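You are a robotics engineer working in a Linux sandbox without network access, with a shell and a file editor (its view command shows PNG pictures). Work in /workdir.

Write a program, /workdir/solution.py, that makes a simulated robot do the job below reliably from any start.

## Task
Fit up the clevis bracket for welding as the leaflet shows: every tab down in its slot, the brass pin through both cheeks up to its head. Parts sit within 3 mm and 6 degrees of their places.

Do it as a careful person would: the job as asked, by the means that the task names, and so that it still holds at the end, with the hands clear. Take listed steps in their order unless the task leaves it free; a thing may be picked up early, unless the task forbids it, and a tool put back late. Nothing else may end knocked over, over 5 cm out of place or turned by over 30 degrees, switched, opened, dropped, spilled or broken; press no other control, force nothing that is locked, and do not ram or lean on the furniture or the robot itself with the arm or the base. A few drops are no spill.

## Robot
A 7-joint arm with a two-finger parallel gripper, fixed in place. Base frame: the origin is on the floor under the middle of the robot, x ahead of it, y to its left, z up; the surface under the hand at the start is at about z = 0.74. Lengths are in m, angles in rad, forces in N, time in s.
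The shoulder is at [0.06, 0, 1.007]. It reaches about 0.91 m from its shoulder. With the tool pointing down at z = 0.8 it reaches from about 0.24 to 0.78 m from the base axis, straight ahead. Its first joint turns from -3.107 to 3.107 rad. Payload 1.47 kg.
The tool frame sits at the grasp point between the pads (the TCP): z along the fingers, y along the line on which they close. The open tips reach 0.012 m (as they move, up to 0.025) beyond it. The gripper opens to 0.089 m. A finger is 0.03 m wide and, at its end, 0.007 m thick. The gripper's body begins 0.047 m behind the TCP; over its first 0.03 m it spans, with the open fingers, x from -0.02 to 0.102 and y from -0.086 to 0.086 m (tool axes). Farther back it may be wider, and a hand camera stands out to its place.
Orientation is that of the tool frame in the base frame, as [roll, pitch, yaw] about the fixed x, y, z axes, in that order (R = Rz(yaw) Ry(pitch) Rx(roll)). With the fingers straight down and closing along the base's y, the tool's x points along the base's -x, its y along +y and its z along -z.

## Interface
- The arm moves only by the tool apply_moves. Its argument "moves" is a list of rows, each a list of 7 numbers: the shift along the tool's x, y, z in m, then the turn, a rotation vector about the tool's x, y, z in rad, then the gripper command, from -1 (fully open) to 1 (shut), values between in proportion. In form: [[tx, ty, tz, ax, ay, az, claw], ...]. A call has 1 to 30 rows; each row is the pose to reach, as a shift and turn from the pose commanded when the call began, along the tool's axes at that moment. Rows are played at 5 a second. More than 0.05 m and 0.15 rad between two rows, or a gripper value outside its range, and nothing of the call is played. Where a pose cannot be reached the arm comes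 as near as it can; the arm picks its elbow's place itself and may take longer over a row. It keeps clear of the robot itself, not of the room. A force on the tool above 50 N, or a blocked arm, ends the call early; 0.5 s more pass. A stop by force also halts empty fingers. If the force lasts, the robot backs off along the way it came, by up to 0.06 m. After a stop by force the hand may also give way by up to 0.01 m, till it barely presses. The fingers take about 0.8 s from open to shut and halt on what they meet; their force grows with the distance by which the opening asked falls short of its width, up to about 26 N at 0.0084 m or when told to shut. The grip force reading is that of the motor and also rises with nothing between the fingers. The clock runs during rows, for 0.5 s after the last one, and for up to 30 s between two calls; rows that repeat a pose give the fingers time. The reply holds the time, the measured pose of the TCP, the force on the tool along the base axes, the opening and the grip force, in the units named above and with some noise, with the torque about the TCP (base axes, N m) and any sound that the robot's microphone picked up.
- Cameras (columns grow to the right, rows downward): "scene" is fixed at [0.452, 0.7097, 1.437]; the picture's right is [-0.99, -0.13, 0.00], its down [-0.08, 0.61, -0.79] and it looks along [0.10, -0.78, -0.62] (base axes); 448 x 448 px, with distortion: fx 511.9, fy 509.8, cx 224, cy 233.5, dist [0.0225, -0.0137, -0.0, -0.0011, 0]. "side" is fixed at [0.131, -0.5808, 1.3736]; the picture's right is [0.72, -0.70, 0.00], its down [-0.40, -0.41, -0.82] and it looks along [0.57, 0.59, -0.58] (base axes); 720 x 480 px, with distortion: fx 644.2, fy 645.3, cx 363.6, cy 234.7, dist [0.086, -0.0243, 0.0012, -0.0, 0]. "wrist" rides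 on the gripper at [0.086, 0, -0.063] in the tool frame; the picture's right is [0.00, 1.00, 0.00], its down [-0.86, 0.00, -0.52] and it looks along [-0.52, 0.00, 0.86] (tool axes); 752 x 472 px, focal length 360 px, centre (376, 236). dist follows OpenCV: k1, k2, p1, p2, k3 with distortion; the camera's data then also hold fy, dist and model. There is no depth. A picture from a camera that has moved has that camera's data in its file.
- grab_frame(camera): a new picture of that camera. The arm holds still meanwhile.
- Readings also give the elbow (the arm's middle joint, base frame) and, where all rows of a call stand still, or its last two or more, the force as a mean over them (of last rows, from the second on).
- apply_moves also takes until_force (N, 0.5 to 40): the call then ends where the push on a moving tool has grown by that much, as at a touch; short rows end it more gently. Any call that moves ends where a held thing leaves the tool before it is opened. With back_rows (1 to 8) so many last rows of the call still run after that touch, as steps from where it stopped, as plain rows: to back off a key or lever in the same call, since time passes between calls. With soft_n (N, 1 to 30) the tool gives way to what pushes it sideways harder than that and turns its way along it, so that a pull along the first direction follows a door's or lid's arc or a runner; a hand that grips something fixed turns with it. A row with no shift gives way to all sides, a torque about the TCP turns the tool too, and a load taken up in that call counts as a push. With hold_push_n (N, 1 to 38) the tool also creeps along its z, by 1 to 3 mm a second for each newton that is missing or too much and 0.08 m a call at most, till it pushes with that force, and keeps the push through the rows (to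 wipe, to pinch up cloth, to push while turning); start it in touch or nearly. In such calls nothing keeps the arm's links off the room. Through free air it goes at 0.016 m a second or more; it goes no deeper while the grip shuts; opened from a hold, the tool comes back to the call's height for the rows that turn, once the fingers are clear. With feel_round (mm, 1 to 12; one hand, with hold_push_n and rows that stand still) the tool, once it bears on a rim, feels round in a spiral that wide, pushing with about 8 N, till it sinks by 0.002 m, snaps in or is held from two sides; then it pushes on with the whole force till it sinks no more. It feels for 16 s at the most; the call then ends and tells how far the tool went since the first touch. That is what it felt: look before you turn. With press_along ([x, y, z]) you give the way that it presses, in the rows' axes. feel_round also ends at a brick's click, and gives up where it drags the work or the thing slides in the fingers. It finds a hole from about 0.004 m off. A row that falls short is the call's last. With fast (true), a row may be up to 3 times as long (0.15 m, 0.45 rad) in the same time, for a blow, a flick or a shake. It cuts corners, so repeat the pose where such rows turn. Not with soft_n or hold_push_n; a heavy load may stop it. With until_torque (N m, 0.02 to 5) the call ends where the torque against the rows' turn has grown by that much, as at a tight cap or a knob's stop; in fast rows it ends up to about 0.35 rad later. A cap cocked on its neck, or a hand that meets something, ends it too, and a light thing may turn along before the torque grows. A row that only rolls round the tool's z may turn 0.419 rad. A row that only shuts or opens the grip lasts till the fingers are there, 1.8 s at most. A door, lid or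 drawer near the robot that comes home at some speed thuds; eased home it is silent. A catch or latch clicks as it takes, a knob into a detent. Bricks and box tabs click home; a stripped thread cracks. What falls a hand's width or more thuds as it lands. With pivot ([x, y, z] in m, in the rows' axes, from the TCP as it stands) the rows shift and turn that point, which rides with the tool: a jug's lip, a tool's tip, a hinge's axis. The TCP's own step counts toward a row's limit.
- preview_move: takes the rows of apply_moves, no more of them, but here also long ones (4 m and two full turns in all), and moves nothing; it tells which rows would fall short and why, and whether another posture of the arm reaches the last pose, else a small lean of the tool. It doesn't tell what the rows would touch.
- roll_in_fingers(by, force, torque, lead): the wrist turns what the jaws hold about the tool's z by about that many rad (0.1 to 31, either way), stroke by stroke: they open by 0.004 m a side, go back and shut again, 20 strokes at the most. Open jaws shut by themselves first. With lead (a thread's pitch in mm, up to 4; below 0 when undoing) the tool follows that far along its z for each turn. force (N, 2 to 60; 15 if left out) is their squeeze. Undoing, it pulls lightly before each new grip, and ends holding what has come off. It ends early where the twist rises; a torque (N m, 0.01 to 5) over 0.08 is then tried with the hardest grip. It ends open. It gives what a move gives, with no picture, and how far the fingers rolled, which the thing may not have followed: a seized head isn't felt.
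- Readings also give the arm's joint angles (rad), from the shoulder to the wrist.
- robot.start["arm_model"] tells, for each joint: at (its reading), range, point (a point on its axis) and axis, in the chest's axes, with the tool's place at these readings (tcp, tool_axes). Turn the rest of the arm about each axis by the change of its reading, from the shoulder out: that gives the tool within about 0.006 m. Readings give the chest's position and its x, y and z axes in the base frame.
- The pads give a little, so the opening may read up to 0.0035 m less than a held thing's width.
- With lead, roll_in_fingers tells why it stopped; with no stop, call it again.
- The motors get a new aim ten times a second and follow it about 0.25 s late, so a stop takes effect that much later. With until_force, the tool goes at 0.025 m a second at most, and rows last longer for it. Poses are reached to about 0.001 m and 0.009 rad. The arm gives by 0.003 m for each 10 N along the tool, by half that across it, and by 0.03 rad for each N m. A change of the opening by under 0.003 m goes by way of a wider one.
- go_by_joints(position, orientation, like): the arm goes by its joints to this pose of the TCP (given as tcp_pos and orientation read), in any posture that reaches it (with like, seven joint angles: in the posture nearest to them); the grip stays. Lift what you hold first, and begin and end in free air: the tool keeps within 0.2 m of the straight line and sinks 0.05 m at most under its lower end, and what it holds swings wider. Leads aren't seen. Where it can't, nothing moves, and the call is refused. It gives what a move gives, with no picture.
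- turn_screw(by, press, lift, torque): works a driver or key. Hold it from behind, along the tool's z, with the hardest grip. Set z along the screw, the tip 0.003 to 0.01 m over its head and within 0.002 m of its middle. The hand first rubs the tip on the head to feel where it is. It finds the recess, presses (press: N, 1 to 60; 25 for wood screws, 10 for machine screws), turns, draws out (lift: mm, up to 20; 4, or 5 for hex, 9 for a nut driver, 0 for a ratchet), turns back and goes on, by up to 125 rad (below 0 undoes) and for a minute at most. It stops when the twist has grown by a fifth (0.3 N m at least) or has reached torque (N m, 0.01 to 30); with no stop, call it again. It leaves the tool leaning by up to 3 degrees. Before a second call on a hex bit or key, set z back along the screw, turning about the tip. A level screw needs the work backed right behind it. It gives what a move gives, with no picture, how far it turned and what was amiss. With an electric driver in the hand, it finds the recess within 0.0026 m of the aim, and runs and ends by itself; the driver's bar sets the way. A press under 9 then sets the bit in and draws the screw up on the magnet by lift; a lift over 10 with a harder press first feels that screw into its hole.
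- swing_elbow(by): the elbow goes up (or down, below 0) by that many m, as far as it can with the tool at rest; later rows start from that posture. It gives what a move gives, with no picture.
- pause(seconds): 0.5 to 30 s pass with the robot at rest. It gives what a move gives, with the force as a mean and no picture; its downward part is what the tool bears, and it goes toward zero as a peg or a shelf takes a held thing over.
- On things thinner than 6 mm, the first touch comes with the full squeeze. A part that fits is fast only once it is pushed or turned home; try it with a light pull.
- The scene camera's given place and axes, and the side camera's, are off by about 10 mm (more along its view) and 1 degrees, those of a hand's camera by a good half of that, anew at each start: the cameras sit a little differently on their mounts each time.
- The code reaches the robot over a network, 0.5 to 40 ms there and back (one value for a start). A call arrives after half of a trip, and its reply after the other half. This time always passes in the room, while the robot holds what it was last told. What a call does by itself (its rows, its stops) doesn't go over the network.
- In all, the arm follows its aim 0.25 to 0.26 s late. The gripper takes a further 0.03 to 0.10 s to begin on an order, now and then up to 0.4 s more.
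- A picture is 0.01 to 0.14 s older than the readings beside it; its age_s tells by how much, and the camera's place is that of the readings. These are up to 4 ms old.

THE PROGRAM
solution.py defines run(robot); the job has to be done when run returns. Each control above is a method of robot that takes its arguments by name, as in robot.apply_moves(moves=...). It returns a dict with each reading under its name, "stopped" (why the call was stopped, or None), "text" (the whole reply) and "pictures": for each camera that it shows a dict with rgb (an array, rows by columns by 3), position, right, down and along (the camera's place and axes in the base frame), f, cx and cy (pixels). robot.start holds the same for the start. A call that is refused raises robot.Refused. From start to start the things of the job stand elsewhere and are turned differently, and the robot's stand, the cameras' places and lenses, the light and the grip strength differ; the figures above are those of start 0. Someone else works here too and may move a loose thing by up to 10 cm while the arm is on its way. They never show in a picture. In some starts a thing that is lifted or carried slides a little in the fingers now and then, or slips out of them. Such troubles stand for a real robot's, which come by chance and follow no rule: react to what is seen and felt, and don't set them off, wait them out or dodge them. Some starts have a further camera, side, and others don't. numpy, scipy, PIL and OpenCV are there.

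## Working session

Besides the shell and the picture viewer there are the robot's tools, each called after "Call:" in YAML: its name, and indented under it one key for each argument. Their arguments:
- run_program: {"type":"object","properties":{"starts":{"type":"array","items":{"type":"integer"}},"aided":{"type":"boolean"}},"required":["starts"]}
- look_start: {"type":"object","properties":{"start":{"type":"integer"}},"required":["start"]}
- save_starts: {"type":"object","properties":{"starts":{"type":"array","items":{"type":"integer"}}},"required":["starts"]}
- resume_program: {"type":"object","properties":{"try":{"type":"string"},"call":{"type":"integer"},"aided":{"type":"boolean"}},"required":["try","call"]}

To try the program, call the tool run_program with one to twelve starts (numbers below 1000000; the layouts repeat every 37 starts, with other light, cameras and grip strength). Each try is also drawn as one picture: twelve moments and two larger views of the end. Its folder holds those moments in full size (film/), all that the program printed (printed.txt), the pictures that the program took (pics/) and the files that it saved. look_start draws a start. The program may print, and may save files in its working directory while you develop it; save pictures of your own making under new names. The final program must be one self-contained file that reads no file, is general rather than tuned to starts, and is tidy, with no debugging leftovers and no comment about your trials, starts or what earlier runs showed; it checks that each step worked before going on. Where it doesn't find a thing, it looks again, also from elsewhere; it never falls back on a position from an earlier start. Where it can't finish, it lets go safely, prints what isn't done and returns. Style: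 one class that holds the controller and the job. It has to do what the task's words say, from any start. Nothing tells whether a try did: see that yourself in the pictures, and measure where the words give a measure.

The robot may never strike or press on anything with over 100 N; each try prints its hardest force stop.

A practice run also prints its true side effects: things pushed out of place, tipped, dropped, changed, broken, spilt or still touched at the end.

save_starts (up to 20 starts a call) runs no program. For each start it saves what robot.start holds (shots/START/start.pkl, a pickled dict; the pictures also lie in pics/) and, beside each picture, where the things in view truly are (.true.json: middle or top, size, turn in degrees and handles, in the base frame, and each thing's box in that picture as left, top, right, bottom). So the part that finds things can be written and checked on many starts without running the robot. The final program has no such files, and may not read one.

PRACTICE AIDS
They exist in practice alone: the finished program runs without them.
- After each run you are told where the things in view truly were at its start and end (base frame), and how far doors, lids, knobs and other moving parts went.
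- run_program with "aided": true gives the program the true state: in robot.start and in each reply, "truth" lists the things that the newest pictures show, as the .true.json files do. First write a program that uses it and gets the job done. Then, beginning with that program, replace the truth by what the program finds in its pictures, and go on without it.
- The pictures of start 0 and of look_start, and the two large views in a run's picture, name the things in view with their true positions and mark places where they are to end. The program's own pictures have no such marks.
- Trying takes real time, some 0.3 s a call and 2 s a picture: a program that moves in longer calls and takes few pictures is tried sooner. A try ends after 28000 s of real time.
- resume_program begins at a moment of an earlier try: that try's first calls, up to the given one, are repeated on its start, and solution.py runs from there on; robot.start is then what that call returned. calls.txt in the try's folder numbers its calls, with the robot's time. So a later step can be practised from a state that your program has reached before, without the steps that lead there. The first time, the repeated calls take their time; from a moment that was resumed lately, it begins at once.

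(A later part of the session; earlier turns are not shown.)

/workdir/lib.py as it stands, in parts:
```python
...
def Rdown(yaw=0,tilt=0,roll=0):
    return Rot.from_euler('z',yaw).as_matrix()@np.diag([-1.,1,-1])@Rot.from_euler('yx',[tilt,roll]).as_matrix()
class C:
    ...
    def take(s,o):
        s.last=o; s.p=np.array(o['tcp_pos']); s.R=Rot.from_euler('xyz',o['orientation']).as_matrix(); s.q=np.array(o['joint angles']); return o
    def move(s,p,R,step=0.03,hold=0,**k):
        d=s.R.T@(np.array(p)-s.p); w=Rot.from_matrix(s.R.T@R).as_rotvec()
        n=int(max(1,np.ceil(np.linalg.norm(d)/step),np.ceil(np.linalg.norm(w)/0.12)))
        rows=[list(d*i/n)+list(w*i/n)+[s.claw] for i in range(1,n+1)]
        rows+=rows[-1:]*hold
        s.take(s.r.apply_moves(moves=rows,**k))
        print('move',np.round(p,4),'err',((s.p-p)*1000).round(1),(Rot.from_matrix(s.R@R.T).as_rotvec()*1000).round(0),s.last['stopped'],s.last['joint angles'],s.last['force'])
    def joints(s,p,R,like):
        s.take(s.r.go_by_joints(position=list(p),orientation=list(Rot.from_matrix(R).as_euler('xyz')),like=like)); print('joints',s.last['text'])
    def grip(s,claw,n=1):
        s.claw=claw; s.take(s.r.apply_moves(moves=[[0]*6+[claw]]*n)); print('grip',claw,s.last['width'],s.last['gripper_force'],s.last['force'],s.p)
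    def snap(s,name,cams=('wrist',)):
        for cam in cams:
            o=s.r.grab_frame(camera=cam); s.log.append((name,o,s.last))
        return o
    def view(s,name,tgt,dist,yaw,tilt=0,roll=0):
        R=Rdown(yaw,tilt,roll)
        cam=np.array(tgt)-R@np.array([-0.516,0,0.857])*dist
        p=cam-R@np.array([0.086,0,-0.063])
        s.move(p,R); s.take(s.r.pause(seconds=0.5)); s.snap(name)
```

Call:
run_program:
  starts: [0]
  aided: true

```text
start 0: the program ran to its end; ended at 95 s after 87 calls; force stops 0; side effects: none; picture: runs/006_start0/film.png
truly, at the start (base frame, m): cheek plate middle [0.575, 0.293, 0.785], turned -90.0 degrees; cheek plate middle [0.575, 0.235, 0.785], turned -90.0 degrees; web plate middle [0.575, 0.179, 0.763], turned -90.0 degrees; gusset middle [0.629, -0.169, 0.765], turned 0.0 degrees; gusset middle [0.629, -0.223, 0.765], turned 0.0 degrees; gusset middle [0.629, -0.277, 0.765], turned 0.0 degrees; gusset middle [0.629, -0.331, 0.765], turned 0.0 degrees; alignment pin middle [0.53, -0.212, 0.766], turned -91.0 degrees; slotted base plate middle [0.575, 0.0, 0.753], turned -90.0 degrees
truly, at the end (base frame, m): cheek plate middle [0.575, 0.293, 0.785], turned -90.0 degrees; cheek plate middle [0.575, 0.235, 0.785], turned -90.0 degrees; web plate middle [0.575, 0.179, 0.763], turned -90.0 degrees; gusset middle [0.629, -0.169, 0.765], turned 0.0 degrees; gusset middle [0.629, -0.223, 0.765], turned 0.0 degrees; gusset middle [0.629, -0.277, 0.765], turned 0.0 degrees; gusset middle [0.629, -0.331, 0.765], turned 0.0 degrees; alignment pin middle [0.53, -0.212, 0.766], turned -91.0 degrees; leaflet middle [0.835, -0.098, 0.873], turned -109.0 degrees; slotted base plate middle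 [0.575, 0.0, 0.753], turned -90.0 degrees
0.2]
move [0.45 0.   0.98] err [ 1.2 -1.6  0.8] [ 4. -4. -3.] None [1.719, -1.321, -1.058, 2.175, -1.059, 1.82, -0.684] [0.2, 0.1, -0.6]
move [0.45 0.   0.98] err [-1.4  0.9 -0.7] [-4.  5.  0.] None [1.552, -1.028, -1.112, 2.211, -0.874, 1.573, 0.747] [0.7, -0.2, 0.8]
move [0.45 0.   0.98] err [ 0.5 -0.6  1. ] [-3. -2.  1.] None [1.326, -0.71, -1.077, 2.241, -0.634, 1.34, 2.11] [0.4, -0.1, -0.1]
move [0.575  0.1769 0.8811] err [ 0.9 -0.5  0.3] [3. 5. 3.] None [2.22, -0.829, -1.824, 1.957, -0.536, 0.878, 2.149] [0.1, 0.5, -0.2]
move [0.5543 0.1777 0.8908] err [-0.8  0.8  0.8] [-0. -2. -1.] None [2.279, -0.485, -1.885, 2.091, -0.485, 0.78, 2.791] [1.0, -0.5, -0.4]
move [ 0.575  -0.0172  0.8664] err [2.3 0.2 0.6] [ 2. -1. -1.] None [2.059, -0.628, -1.937, 1.957, -0.684, 1.047, 2.005] [-0.8, -0.8, -0.7]
move [ 0.563  -0.0123  0.8664] err [-2.3  0.3 -1. ] [-3.  0. -2.] None [2.094, -0.473, -2.025, 2.042, -0.531, 0.949, 2.697] [1.5, -0.4, 0.0]
move [ 0.629  -0.3276  0.8421] err [ 0.2  0.1 -2.5] [ 5.  4. -1.] None [2.061, -1.018, -2.187, 1.236, -0.808, 1.279, 1.429] [-0.7, 0.4, -0.1]
move [ 0.629  -0.3601  0.8362] err [-1.8  7.8  1.2] [-87.  -1.   4.] None [2.327, -1.361, -2.189, 0.372, -0.604, 1.735, 1.077] [-0.5, -0.2, 0.0]
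move [ 0.6277 -0.3011  0.8507] err [ 0.1 -0.7 -0.5] [-1. -4. -3.] None [2.1, -0.894, -2.29, 1.344, -0.679, 1.199, 2.307] [0.1, -0.4, -0.1]
move [ 0.6273 -0.25    0.8507] err [1.  0.9 1.2] [ 6.  2. -7.] None [2.164, -0.784, -2.358, 1.477, -0.579, 1.127, 3.061] [0.5, -0.9, 0.0]
move [ 0.5334 -0.212   0.8421] err [-1.6 -1.5  0.5] [-4.  3.  4.] None [1.915, -0.471, -2.265, 1.997, -0.475, 0.888, 3.044] [0.4, -0.4, -0.2]
move [ 0.5653 -0.212   0.8332] err [0.5 0.4 0.4] [ 1. -0. -4.] None [2.447, -0.848, -2.578, 1.278, -0.497, 1.592, 3.056] [-0.5, 0.1, -0.1]
move [ 0.4841 -0.212   0.8472] err [-0.  -1.  -0.9] [-1. -1.  7.] None [1.358, -0.168, -1.852, 2.536, 0.36, 0.176, 2.265] [0.2, 0.0, 1.0]
move [ 0.5324 -0.2095  0.8421] err [ 0.1 -1.   0.7] [ 0.  0. -0.] None [1.963, -0.443, -2.32, 2.004, -0.424, 0.869, 2.218] [-0.2, 0.0, -0.5]
move [ 0.53   -0.2086  0.8421] err [-0.2  0.2  0.5] [-4. -4. -2.] None [1.834, -0.503, -2.171, 2.014, -0.536, 0.897, 1.529] [0.1, 0.0, -0.1]
move [ 0.686 -0.1    1.01 ] err [ 0.8  0.5 -1.2] [8. 4. 7.] None [2.445, -0.307, -2.555, 1.728, -0.136, 0.768, 3.053] [-0.9, -0.5, 0.5]
move [ 0.6869 -0.0781  0.9501] err [ -0.4 -12.1  28.2] [ 15.  46. 113.] None [2.909, -0.251, -3.054, 1.862, 0.024, 0.576, 3.06] [-0.3, -0.2, -0.1]
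```

```bash
cd /workdir; python3 -c "
import pickle,cv2,numpy as np
L=pickle.load(open('runs/006_start0/log.pkl','rb'))
print([(i,l[0]) for i,l in enumerate(L)])
ims=[L[i][1]['pictures']['wrist']['rgb'][...,::-1] for i in (7,11,13,18,23,22)]
cv2.imwrite('v/a.png',np.vstack([np.hstack(ims[:2]),np.hstack(ims[2:4]),np.hstack(ims[4:])]))
"
```

```text
[(0, 'base'), (1, 'base'), (2, 'base'), (3, 'base'), (4, 'base'), (5, 'base'), (6, 'web'), (7, 'web'), (8, 'cheek'), (9, 'cheek'), (10, 'cheek'), (11, 'cheek'), (12, 'cheek'), (13, 'cheek'), (14, 'cheek'), (15, 'base'), (16, 'base'), (17, 'gus'), (18, 'gus'), (19, 'gus'), (20, 'gus'), (21, 'pin'), (22, 'pin'), (23, 'pin'), (24, 'pin'), (25, 'pin'), (26, 'leaf'), (27, 'leaf')]
```

View /workdir/v/a.png

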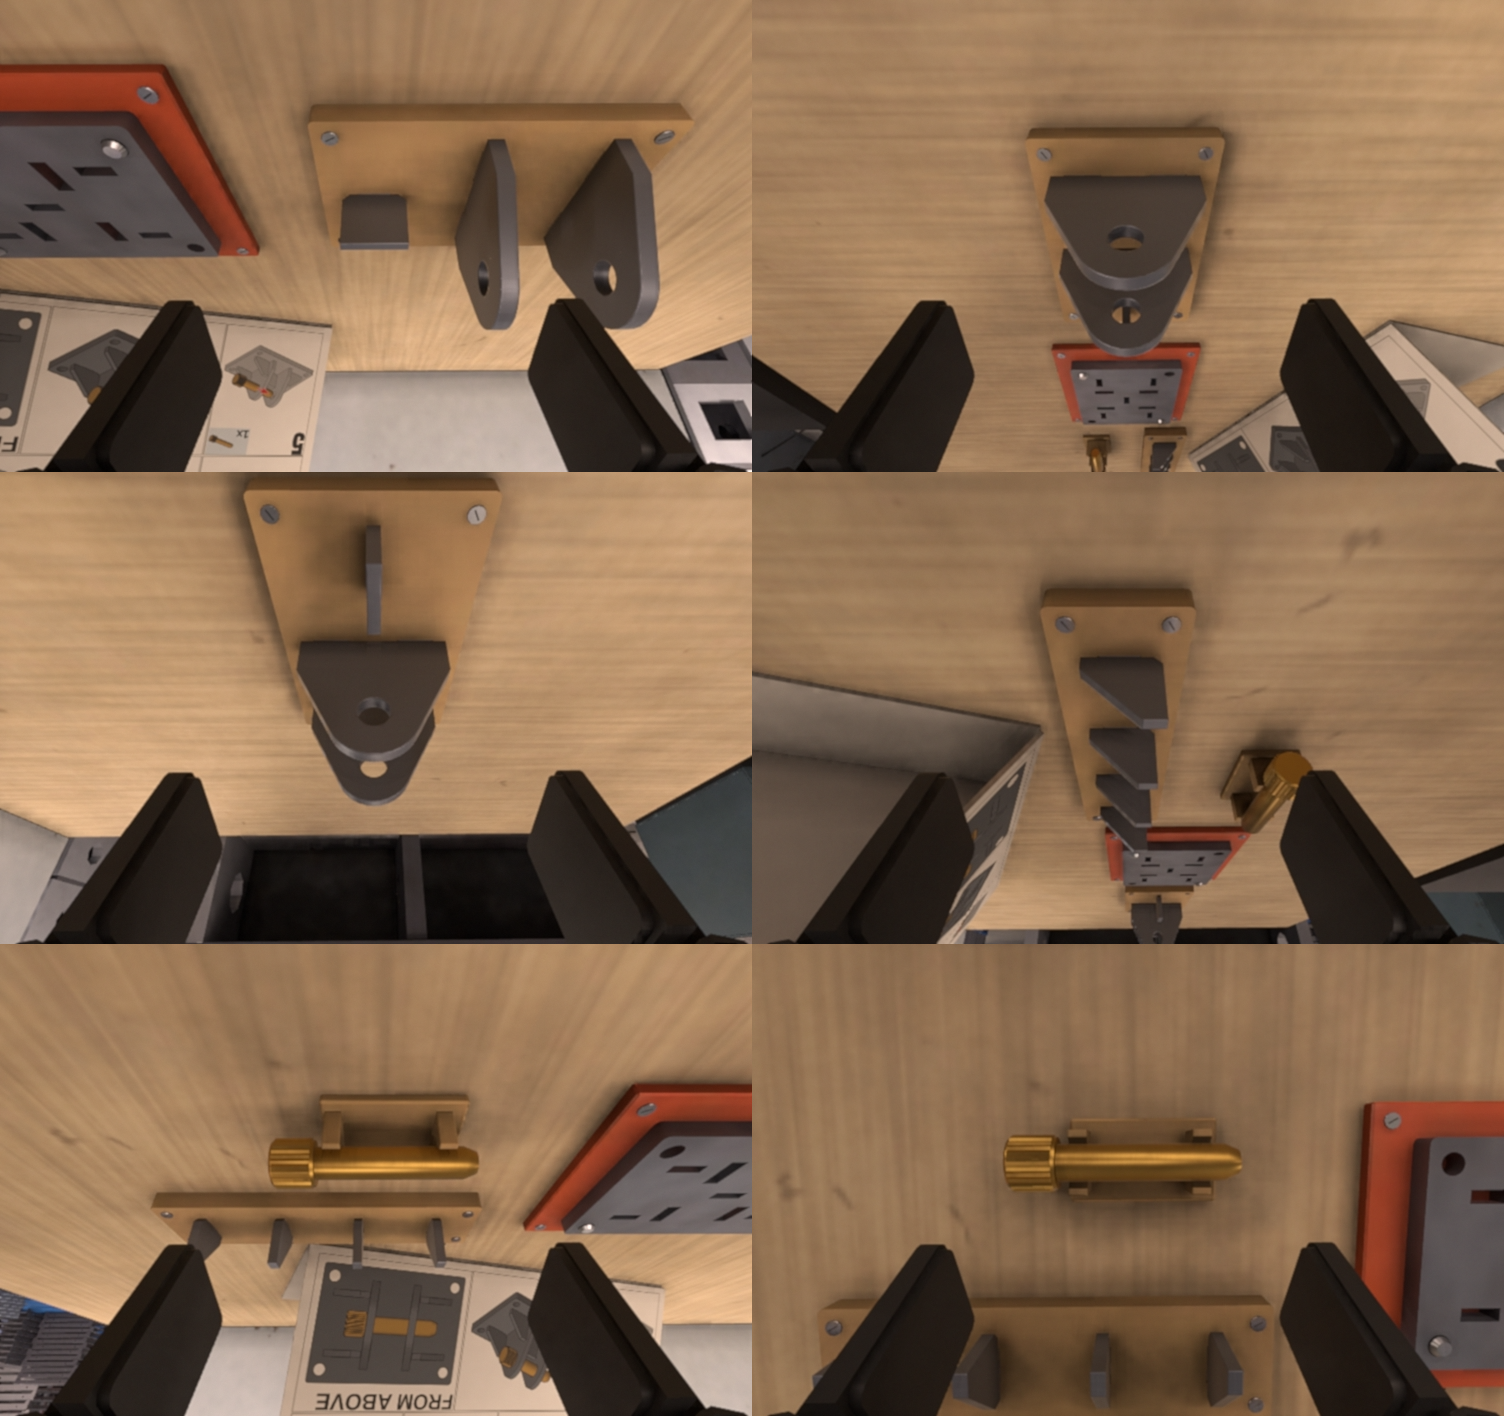

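```bash
cd /workdir; cat > vis.py <<'E'
import numpy as np, cv2, pickle
from scipy.spatial.transform import Rotation as Rot
from scipy.ndimage import map_coordinates, gaussian_filter
from scipy.optimize import least_squares
class View:
    def __init__(s,pic):
        s.rgb=pic['rgb']; s.p=np.array(pic['position']); R=np.array([pic['right'],pic['down'],pic['along']]).T
        u,_,v=np.linalg.svd(R); s.R=u@v; s.f=pic['f']; s.c=np.array([pic['cx'],pic['cy']])
        s.gray=s.rgb.astype(float).mean(2)
    def pose(s,cal):
        return s.p+s.R@cal[:3], s.R@Rot.from_rotvec(cal[3:6]).as_matrix()
    def proj(s,X,cal=np.zeros(8)):
        p,R=s.pose(cal); Y=(X-p)@R; x=Y[...,:2]/Y[...,2:]
        x=x*(1+cal[7]*(x**2).sum(-1,keepdims=True))
        return s.c+s.f*(1+cal[6])*x-0.5
    def ortho(s,o,u,v,ur,vr,res,cal=np.zeros(8)):
        a,b=np.meshgrid(np.arange(ur[0],ur[1],res),np.arange(vr[0],vr[1],np.sign(vr[1]-vr[0])*res))
        X=np.array(o)+a[...,None]*np.array(u)+b[...,None]*np.array(v)
        uv=s.proj(X,cal).astype(np.float32)
        return cv2.remap(s.rgb,uv[...,0],uv[...,1],cv2.INTER_CUBIC)
def grid(im,ur,vr,res,step=0.01):
    im=np.ascontiguousarray(im[...,::-1]); sg=np.sign(vr[1]-vr[0])
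    for k in range(-30,31):
        x=int(round((k*step-ur[0])/res)); y=int(round((k*step-vr[0])/res*sg))
        if 0<=x<im.shape[1]:
            im[::4,x]=(0,255,0); cv2.putText(im,str(round(k*step*1000)),(x+2,12),0,0.4,(0,255,255))
        if 0<=y<im.shape[0]:
            im[y,::4]=(0,255,0); cv2.putText(im,str(round(k*step*1000)),(2,y-2),0,0.4,(0,255,255))
    return im
def load(path): return [View(l[1]['pictures']['wrist']) for l in pickle.load(open(path,'rb')) if 'wrist' in l[1]['pictures']]
E
python3 -c "
from vis import *
V=load('runs/006_start0/log.pkl')
ur=(-.1,.1);vr=(-.08,.08)
im=V[1].ortho([.575,0,.758],[0,1,0],[1,0,0],ur,vr,0.0002)
cv2.imwrite('v/a.png',grid(im,ur,vr,0.0002))
"
```

```text
(no output)
```

View /workdir/v/a.png

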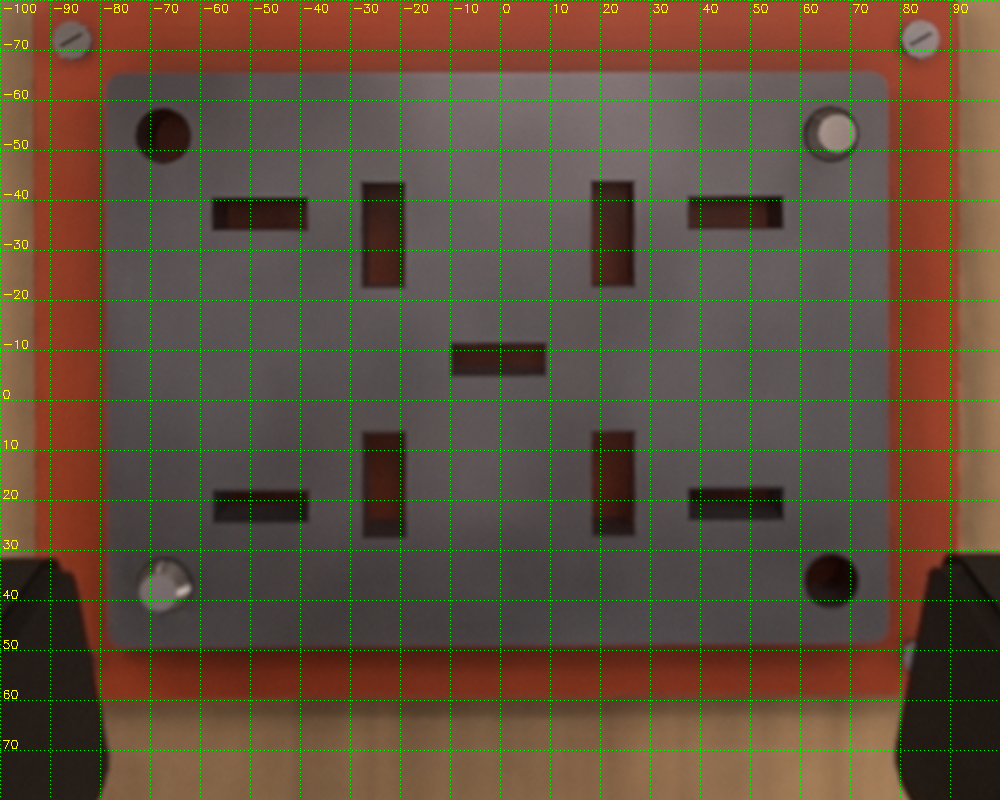

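```bash
cd /workdir; cat > calib.py <<'E'
from vis import *
def rect_edges(cx,cy,hx,hy,step=0.002,margin=0.001):
    P=[];N=[]
    for sx in(-1,1):
        n=max(2,int(2*(hy-margin)/step)+1)
        for t in np.linspace(-1,1,n): P.append([cx+sx*hx,cy+t*(hy-margin),0]);N.append([sx,0,0])
        n=max(2,int(2*(hx-margin)/step)+1)
        for t in np.linspace(-1,1,n): P.append([cx+t*(hx-margin),cy+sx*hy,0]);N.append([0,sx,0])
    return P,N
def rect_fixed(cx,cy,hx,hy,nx,ny):
    P=[];N=[]
    for sx in(-1,1):
        for t in np.linspace(-1,1,ny): P.append([cx+sx*hx,cy+t*(hy-.0012),0]);N.append([sx,0,0])
        for t in np.linspace(-1,1,nx): P.append([cx+t*(hx-.0012),cy+sx*hy,0]);N.append([0,sx,0])
    return P,N
G0=np.array([3.15,9.15,24,22.1,10.15,4.15,28,45.7,3.15,9.15])
def model(g):
    g=g/1000
    P,N=rect_fixed(0,0,g[0],g[1],3,8)
    for a in(-1,1):
        for b in(-1,1):
            p,n=rect_fixed(a*g[2],b*g[3],g[4],g[5],9,4);P+=p;N+=n
            p,n=rect_fixed(a*g[6],b*g[7],g[8],g[9],3,8);P+=p;N+=n
    return np.array(P),np.array(N,float)
def find(v,X,Nn,cal,rng):
    T=np.cross(Nn,[0,0,1.])
    u=v.proj(X,cal); t=v.proj(X+T*1e-4,cal)-u; t/=np.linalg.norm(t,axis=1)[:,None]
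    n=np.c_[-t[:,1],t[:,0]]; n*=np.sign(((v.proj(X+Nn*1e-4,cal)-u)*n).sum(1))[:,None]
    s=np.arange(-rng-1,rng+1.01,0.25)
    pts=u[:,None,None]+s[None,:,None,None]*n[:,None,None]+np.array([-1,0,1])[None,None,:,None]*t[:,None,None]
    prof=map_coordinates(gaussian_filter(v.gray,0.6),[pts[...,1],pts[...,0]],order=3,mode='nearest').mean(2)
    g=np.gradient(prof,axis=1)*4
    k=g[:,4:-4].argmax(1)+4; i=np.arange(len(k))
    a,b,c=g[i,k-1],g[i,k],g[i,k+1]; off=np.clip(0.5*(a-c)/np.minimum(a-2*b+c,-1e-9),-1,1)
    d=s[k]+off*0.25
    ok=(b>3)&(k>4)&(k<len(s)-5)&(u[:,0]>5)&(u[:,0]<745)&(u[:,1]>5)&(u[:,1]<466)
    return u+d[:,None]*n,n,ok
def place(P,b): return P@Rot.from_rotvec([0,0,b[3]]).as_matrix().T+b[:3]
if __name__=='__main__':
    V=load('runs/006_start0/log.pkl'); V5=load('runs/005_start0/log.pkl')
    vs=[V[i] for i in (0,1,2,3,4,5,15,16)]+[V5[i] for i in (1,2,3,4)]
    P,N=model(G0)
    # initial: per view template match
    obs=[]
    for v in vs:
        res=0.0005
        im=v.ortho([.575,0,.758],[0,1,0],[1,0,0],(-.1,.1),(-.08,.08),res).astype(np.float32).mean(2)
        th=(im<gaussian_filter(im,12)*0.8).astype(np.uint8)
        n,lab,st,ce=cv2.connectedComponentsWithStats(th)
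        c=np.array([[ce[i][1]*res-.08,ce[i][0]*res-.1] for i in range(1,n) if 300<st[i,4]<900])
        M=np.array([[0,0]]+[[a*.024,b*.0221] for a in(-1,1) for b in(-1,1)]+[[a*.028,b*.0457] for a in(-1,1) for b in(-1,1)])
        best=max(c,key=lambda o:(np.linalg.norm(M[:,None]*1.03+o-c[None],axis=2).min(1)<.003).sum())
        D=np.linalg.norm(M[:,None]*1.03+best-c[None],axis=2); m=D.min(1)<.004
        uv=v.proj(np.c_[c[D.argmin(1)[m]]+[.575,0],np.full(m.sum(),.758)])
        obs.append((np.c_[M[m],np.zeros(m.sum())],uv)); print(m.sum(),best)
    def f(x): return np.concatenate([(v.proj(place(X,x[6:10]),np.r_[x[:6],0,0])-uv).ravel() for v,(X,uv) in zip(vs,obs)])
    r=least_squares(f,np.r_[np.zeros(6),.575,0,.758,0]); print(r.x.round(4),r.fun.std())
    for free in ([0,0],[1,0],[1,1]):
      x=np.r_[r.x[:6],0,0,r.x[6:],G0]
      for rng in (3,2,1.5):
        P,N=model(x[12:]); O=[find(v,place(P,x[8:12]),N,x[:8],rng) for v in vs]
        def f(x,sep=False):
            X=place(model(x[12:])[0],x[8:12])
            out=[((v.proj(X,x[:8])-u)*n).sum(1)[ok] for v,(u,n,ok) in zip(vs,O)]
            return out if sep else np.r_[np.concatenate(out),x[6:8]*1e6*(1-np.array(free))]
        rr=least_squares(f,x,loss='soft_l1',f_scale=0.2,x_scale=np.r_[np.full(12,1e-3),np.ones(10)]); x=rr.x
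      print('cal',(x[:8]*1000).round(2),'base',(x[8:12]*1000).round(2),'geo',x[12:].round(2)); print([f'{len(o)}:{o.std():.2f}' for o in f(x,True)])
      if free==[0,0]: np.save('cal0.npy',x)
    # per view residual shift
    x=np.load('cal0.npy'); P,N=model(x[12:])
    for v in vs:
        u,n,ok=find(v,place(P,x[8:12]),N,x[:8],2)
        q=least_squares(lambda b:((v.proj(place(P,b),x[:8])-u)*n).sum(1)[ok],x[8:12],loss='soft_l1',f_scale=.2,x_scale=1e-3)
        print(((q.x-x[8:12])*1000).round(2),q.fun.std().round(2))
E
python3 calib.py
```

```text
9 [-0.00973086 -0.00056381]
9 [-0.00805804 -0.00022607]
9 [-0.00811714  0.00549458]
9 [-0.00125  0.0095 ]
9 [-0.0015   0.00775]
9 [-0.00775228  0.00637671]
9 [ 0.0002427 -0.0080191]
9 [-0.0058082 -0.0063592]
9 [-9.50104603e-03 -5.64853556e-05]
9 [-0.00794959 -0.00017901]
9 [-0.01224249 -0.00023095]
9 [-0.00667219 -0.00598124]
[-1.000e-04  6.400e-03  9.200e-03 -2.600e-03  5.500e-03  3.300e-03
  5.744e-01  6.000e-04  7.569e-01  8.000e-04] 0.2526078525384969
cal [-0.08  6.31 10.1  -2.56  5.48  4.18  0.    0.  ] base [ 5.7444e+02  6.5000e-01  7.5688e+02 -2.9000e-01] geo [ 3.06  9.01 23.91 21.93 10.05  4.07 27.91 45.45  3.07  9.06]
['214:0.22', '214:0.36', '214:0.15', '214:0.36', '214:0.18', '214:0.13', '214:0.36', '214:0.21', '214:0.14', '214:0.14', '214:0.20', '214:0.20']
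cal [-0.08  6.29 10.07 -2.57  5.46  4.06  3.71  0.  ] base [ 5.7444e+02  6.5000e-01  7.5687e+02 -1.6000e-01] geo [ 3.05  8.97 23.83 21.85 10.02  4.05 27.81 45.29  3.06  9.03]
['214:0.21', '214:0.36', '214:0.16', '214:0.36', '214:0.18', '214:0.13', '214:0.36', '214:0.20', '214:0.14', '214:0.14', '214:0.20', '214:0.20']
cal [-0.09  6.27  9.3  -2.5   5.46  3.9   8.77 25.69] base [5.7444e+02 6.5000e-01 7.5685e+02 1.0000e-02] geo [ 3.05  8.97 23.8  21.82  9.99  4.04 27.73 45.16  3.05  8.97]
['214:0.21', '214:0.36', '214:0.16', '214:0.36', '214:0.18', '214:0.13', '214:0.35', '214:0.19', '214:0.14', '214:0.15', '214:0.19', '214:0.20']
[-0.13 -0.08 -0.06 -0.1 ] 0.13
[-0.14 -0.17  0.04  0.47] 0.12
[0.03 0.09 0.08 0.37] 0.1
[ 0.2   0.01 -0.04 -0.26] 0.16
[-0.05 -0.04  0.17  0.45] 0.13
[ 0.03  0.07 -0.03 -0.2 ] 0.1
[-0.15 -0.06  0.45  0.11] 0.14
[ 0.08  0.02  0.12 -0.46] 0.09
[ 0.04  0.   -0.11 -0.38] 0.11
[-0.   -0.01 -0.04  0.74] 0.12
[ 0.16  0.01 -0.25 -0.79] 0.13
[ 0.09 -0.08  0.12 -0.43] 0.09
```

```bash
cd /workdir; python3 -c "
from vis import *
V=load('runs/006_start0/log.pkl'); cal=np.load('cal0.npy')[:8]
o=np.array([-.00056,.00065,-.0011])
res=0.00015
def g(i,p,u,ur,vr): 
    im=V[i].ortho(np.array(p)+o,u,[0,0,1],ur,vr,res,cal); im=(255*(im/255.)**0.7).astype(np.uint8); return grid(im,ur,vr,res)
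a=g(11,[.575,.297,.743],[1,0,0],(-.05,.05),(.09,0))
b=g(18,[.629,-.334,.743],[1,0,0],(-.025,.025),(.09,0))
c=g(7,[.572,.179,.743],[0,1,0],(-.025,.025),(.09,0))
ur=(-.06,.06);vr=(-.025,.025)
d=grid(V[22].ortho(np.array([.53,-.212,.766])+o,[0,1,0],[1,0,0],ur,vr,res,cal),ur,vr,res)
top=np.hstack([a,b,c]); d=np.pad(d,((0,0),(0,top.shape[1]-d.shape[1]),(0,0)))
cv2.imwrite('v/a.png',np.vstack([top,d]))
"
```

```text
(no output)
```

View /workdir/v/a.png

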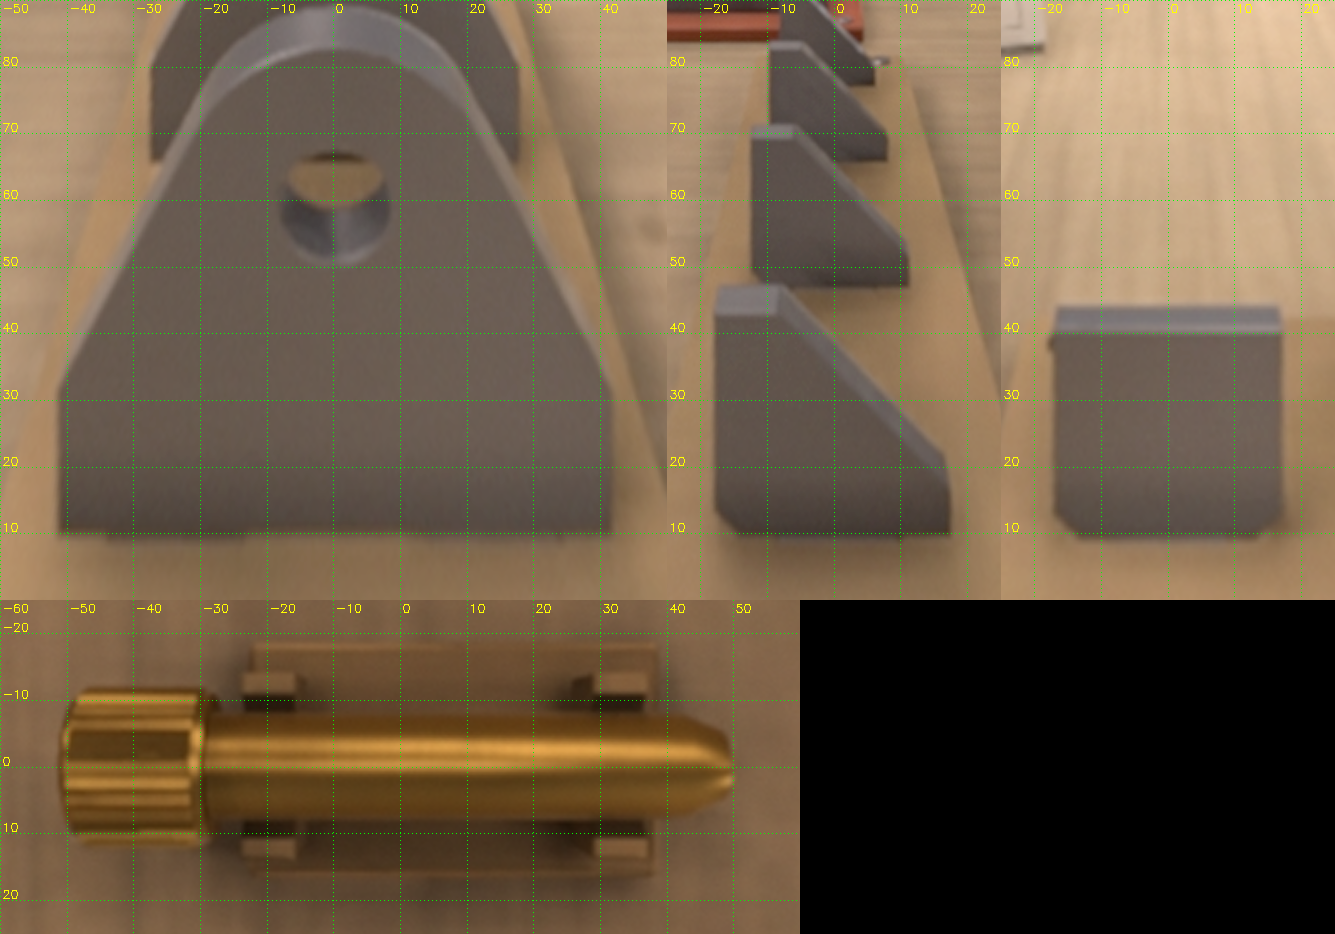

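```bash
cd /workdir; cat >> lib.py <<'E'
    def settle(s,p,R,n=4):
        for i in range(n): s.move(p,R,hold=2)
def claw(w): return 1-2*w/0.089
E
cat lib.py > solution.py; cat >> solution.py <<'E'
def run(robot):
    c=C(robot)
    B=np.array([0.5744,0.0006,0.757])
    H=np.pi/2
    c.joints([0.5,0.05,1.0],Rdown(H),[0,0.1,0,1.9,0,1.2,1.57])
    def tr(n):
        o=c.snap(n)
        for t in o['truth']:
            if t['name']==n: print('   ',t)
    for name,P,yaw,drop in (('web plate',B+[0,.179,-.006+.035],H,[.45,.1]),('cheek plate',B+[0,.235,-.006+.065],2*H,[.42,-.03]),('gusset',B+[.057,-.169,-.006+.037],0,[.43,-.2])):
        R=Rdown(yaw)
        c.claw=claw(0.03)
        if yaw==0: c.move([.45,-.2,.93],Rdown(H))
        c.move(P+[0,0,.09],R)
        c.move(P+[0,0,.04],R); c.settle(P+[0,0,.04],R); tr(name)
        c.move(P,R,until_force=8); c.settle(P,R,2); tr(name)
        c.grip(1,2); tr(name)
        c.move(c.p+[0,0,.012],c.R,until_force=20)
        c.move(P+[0,0,.10],R); c.take(robot.pause(seconds=2)); print(c.last['text']); tr(name); c.snap(name,('side','scene'))
        c.move([*drop,P[2]+.10],R)
        c.move([*drop,P[2]+.01],Rdown(yaw,0,0.35))
        c.move(c.p-[0,0,.04],c.R,until_force=3)
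        c.grip(-1,5)
        c.move(c.p+[0,0,.12],R); tr(name)
        t=[t for t in c.log[-1][1]['truth'] if t['name']==name and t['centre'][0]<.52]
        if t:
            c.view(name,t[0]['centre'],0.15,yaw,0.45); tr(name)
            c.view(name,t[0]['centre'],0.15,H,0.3); tr(name)
        c.move(c.p+[0,0,.12],Rdown(H))
    pickle.dump(c.log,open('log.pkl','wb'))
E
```

```text
(no output)
```

Call:
run_program:
  starts: [0]
  aided: true

```text
start 0: the program ran to its end; ended at 117 s after 104 calls; force stops 0; side effects: none; picture: runs/007_start0/film.png
truly, at the start (base frame, m): cheek plate middle [0.575, 0.293, 0.785], turned -90.0 degrees; cheek plate middle [0.575, 0.235, 0.785], turned -90.0 degrees; web plate middle [0.575, 0.179, 0.763], turned -90.0 degrees; gusset middle [0.629, -0.169, 0.765], turned 0.0 degrees; gusset middle [0.629, -0.223, 0.765], turned 0.0 degrees; gusset middle [0.629, -0.277, 0.765], turned 0.0 degrees; gusset middle [0.629, -0.331, 0.765], turned 0.0 degrees; alignment pin middle [0.53, -0.212, 0.766], turned -91.0 degrees; slotted base plate middle [0.575, 0.0, 0.753], turned -90.0 degrees
truly, at the end (base frame, m): cheek plate middle [0.575, 0.293, 0.785], turned -90.0 degrees; cheek plate middle [0.348, -0.073, 0.744], turned 96.0 degrees; web plate middle [0.451, 0.097, 0.743], turned -91.0 degrees; gusset middle [0.427, -0.199, 0.743], turned 6.0 degrees; gusset middle [0.629, -0.223, 0.765], turned 0.0 degrees; gusset middle [0.629, -0.277, 0.765], turned 0.0 degrees; gusset middle [0.629, -0.331, 0.765], turned 0.0 degrees; alignment pin middle [0.53, -0.212, 0.766], turned -91.0 degrees; slotted base plate middle [0.575, 0.0, 0.753], turned -90.0 degrees; leaflet middle [0.835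, -0.098, 0.873], turned -109.0 degrees
 the tool changed by as much as was asked; the commanded pose now lies on the row's line, as far along as the tool got [-2.159, -0.642, 1.902, 2.506, 0.682, 0.417, 2.347] [0.1, -0.5, 0.9]
grip -1 0.0887 0.0 [-0.9, -1.2, 0.4] [ 0.4311 -0.2018  0.7826]
move [ 0.4311 -0.2018  0.9026] err [-0.2  1.2 -0.7] [-2. -0.  6.] None [-1.939, -0.426, 1.367, 2.3, 0.503, 0.993, 2.251] [1.4, -0.7, 0.3]
    {'name': 'gusset', 'centre': [0.427, -0.199, 0.743], 'size': [0.036, 0.006, 0.043], 'yaw': 6.0, 'tilt': 90, 'foot_top_z': [0.74, 0.746]}
    {'name': 'gusset', 'centre': [0.629, -0.223, 0.765], 'size': [0.036, 0.006, 0.043], 'yaw': 0.0, 'tilt': 0, 'foot_top_z': [0.743, 0.786]}
    {'name': 'gusset', 'centre': [0.629, -0.277, 0.765], 'size': [0.036, 0.006, 0.043], 'yaw': 0.0, 'tilt': 0, 'foot_top_z': [0.743, 0.786]}
    {'name': 'gusset', 'centre': [0.629, -0.331, 0.765], 'size': [0.036, 0.006, 0.043], 'yaw': 0.0, 'tilt': 0, 'foot_top_z': [0.743, 0.786]}
move [ 0.4633 -0.199   0.7983] err [1.1 1.1 0.3] [-1.  1. -1.] None [-2.639, -0.826, 2.091, 1.854, 0.49, 1.302, 2.37] [-1.1, -0.3, 0.0]
    {'name': 'gusset', 'centre': [0.427, -0.199, 0.743], 'size': [0.036, 0.006, 0.043], 'yaw': 6.0, 'tilt': 90, 'foot_top_z': [0.74, 0.746]}
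    {'name': 'gusset', 'centre': [0.629, -0.223, 0.765], 'size': [0.036, 0.006, 0.043], 'yaw': 0.0, 'tilt': 0, 'foot_top_z': [0.743, 0.786]}
    {'name': 'gusset', 'centre': [0.629, -0.277, 0.765], 'size': [0.036, 0.006, 0.043], 'yaw': 0.0, 'tilt': 0, 'foot_top_z': [0.743, 0.786]}
    {'name': 'gusset', 'centre': [0.629, -0.331, 0.765], 'size': [0.036, 0.006, 0.043], 'yaw': 0.0, 'tilt': 0, 'foot_top_z': [0.743, 0.786]}
move [ 0.427  -0.1714  0.8031] err [-1.8 -0.9  0.6] [ 3.  7. -0.] None [-2.126, -0.232, 1.806, 2.571, -0.141, 0.436, 1.393] [-0.4, 0.0, 0.4]
    {'name': 'gusset', 'centre': [0.427, -0.199, 0.743], 'size': [0.036, 0.006, 0.043], 'yaw': 6.0, 'tilt': 90, 'foot_top_z': [0.74, 0.746]}
    {'name': 'gusset', 'centre': [0.629, -0.223, 0.765], 'size': [0.036, 0.006, 0.043], 'yaw': 0.0, 'tilt': 0, 'foot_top_z': [0.743, 0.786]}
    {'name': 'gusset', 'centre': [0.629, -0.277, 0.765], 'size': [0.036, 0.006, 0.043], 'yaw': 0.0, 'tilt': 0, 'foot_top_z': [0.743, 0.786]}
    {'name': 'gusset', 'centre': [0.629, -0.331, 0.765], 'size': [0.036, 0.006, 0.043], 'yaw': 0.0, 'tilt': 0, 'foot_top_z': [0.743, 0.786]}
move [ 0.4255 -0.1726  0.9236] err [-0.2  0.  -0.2] [ -7. -11.  -0.] None [-1.403, -0.29, 0.918, 2.354, 0.276, 0.97, 0.909] [0.3, -0.9, -0.3]
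```

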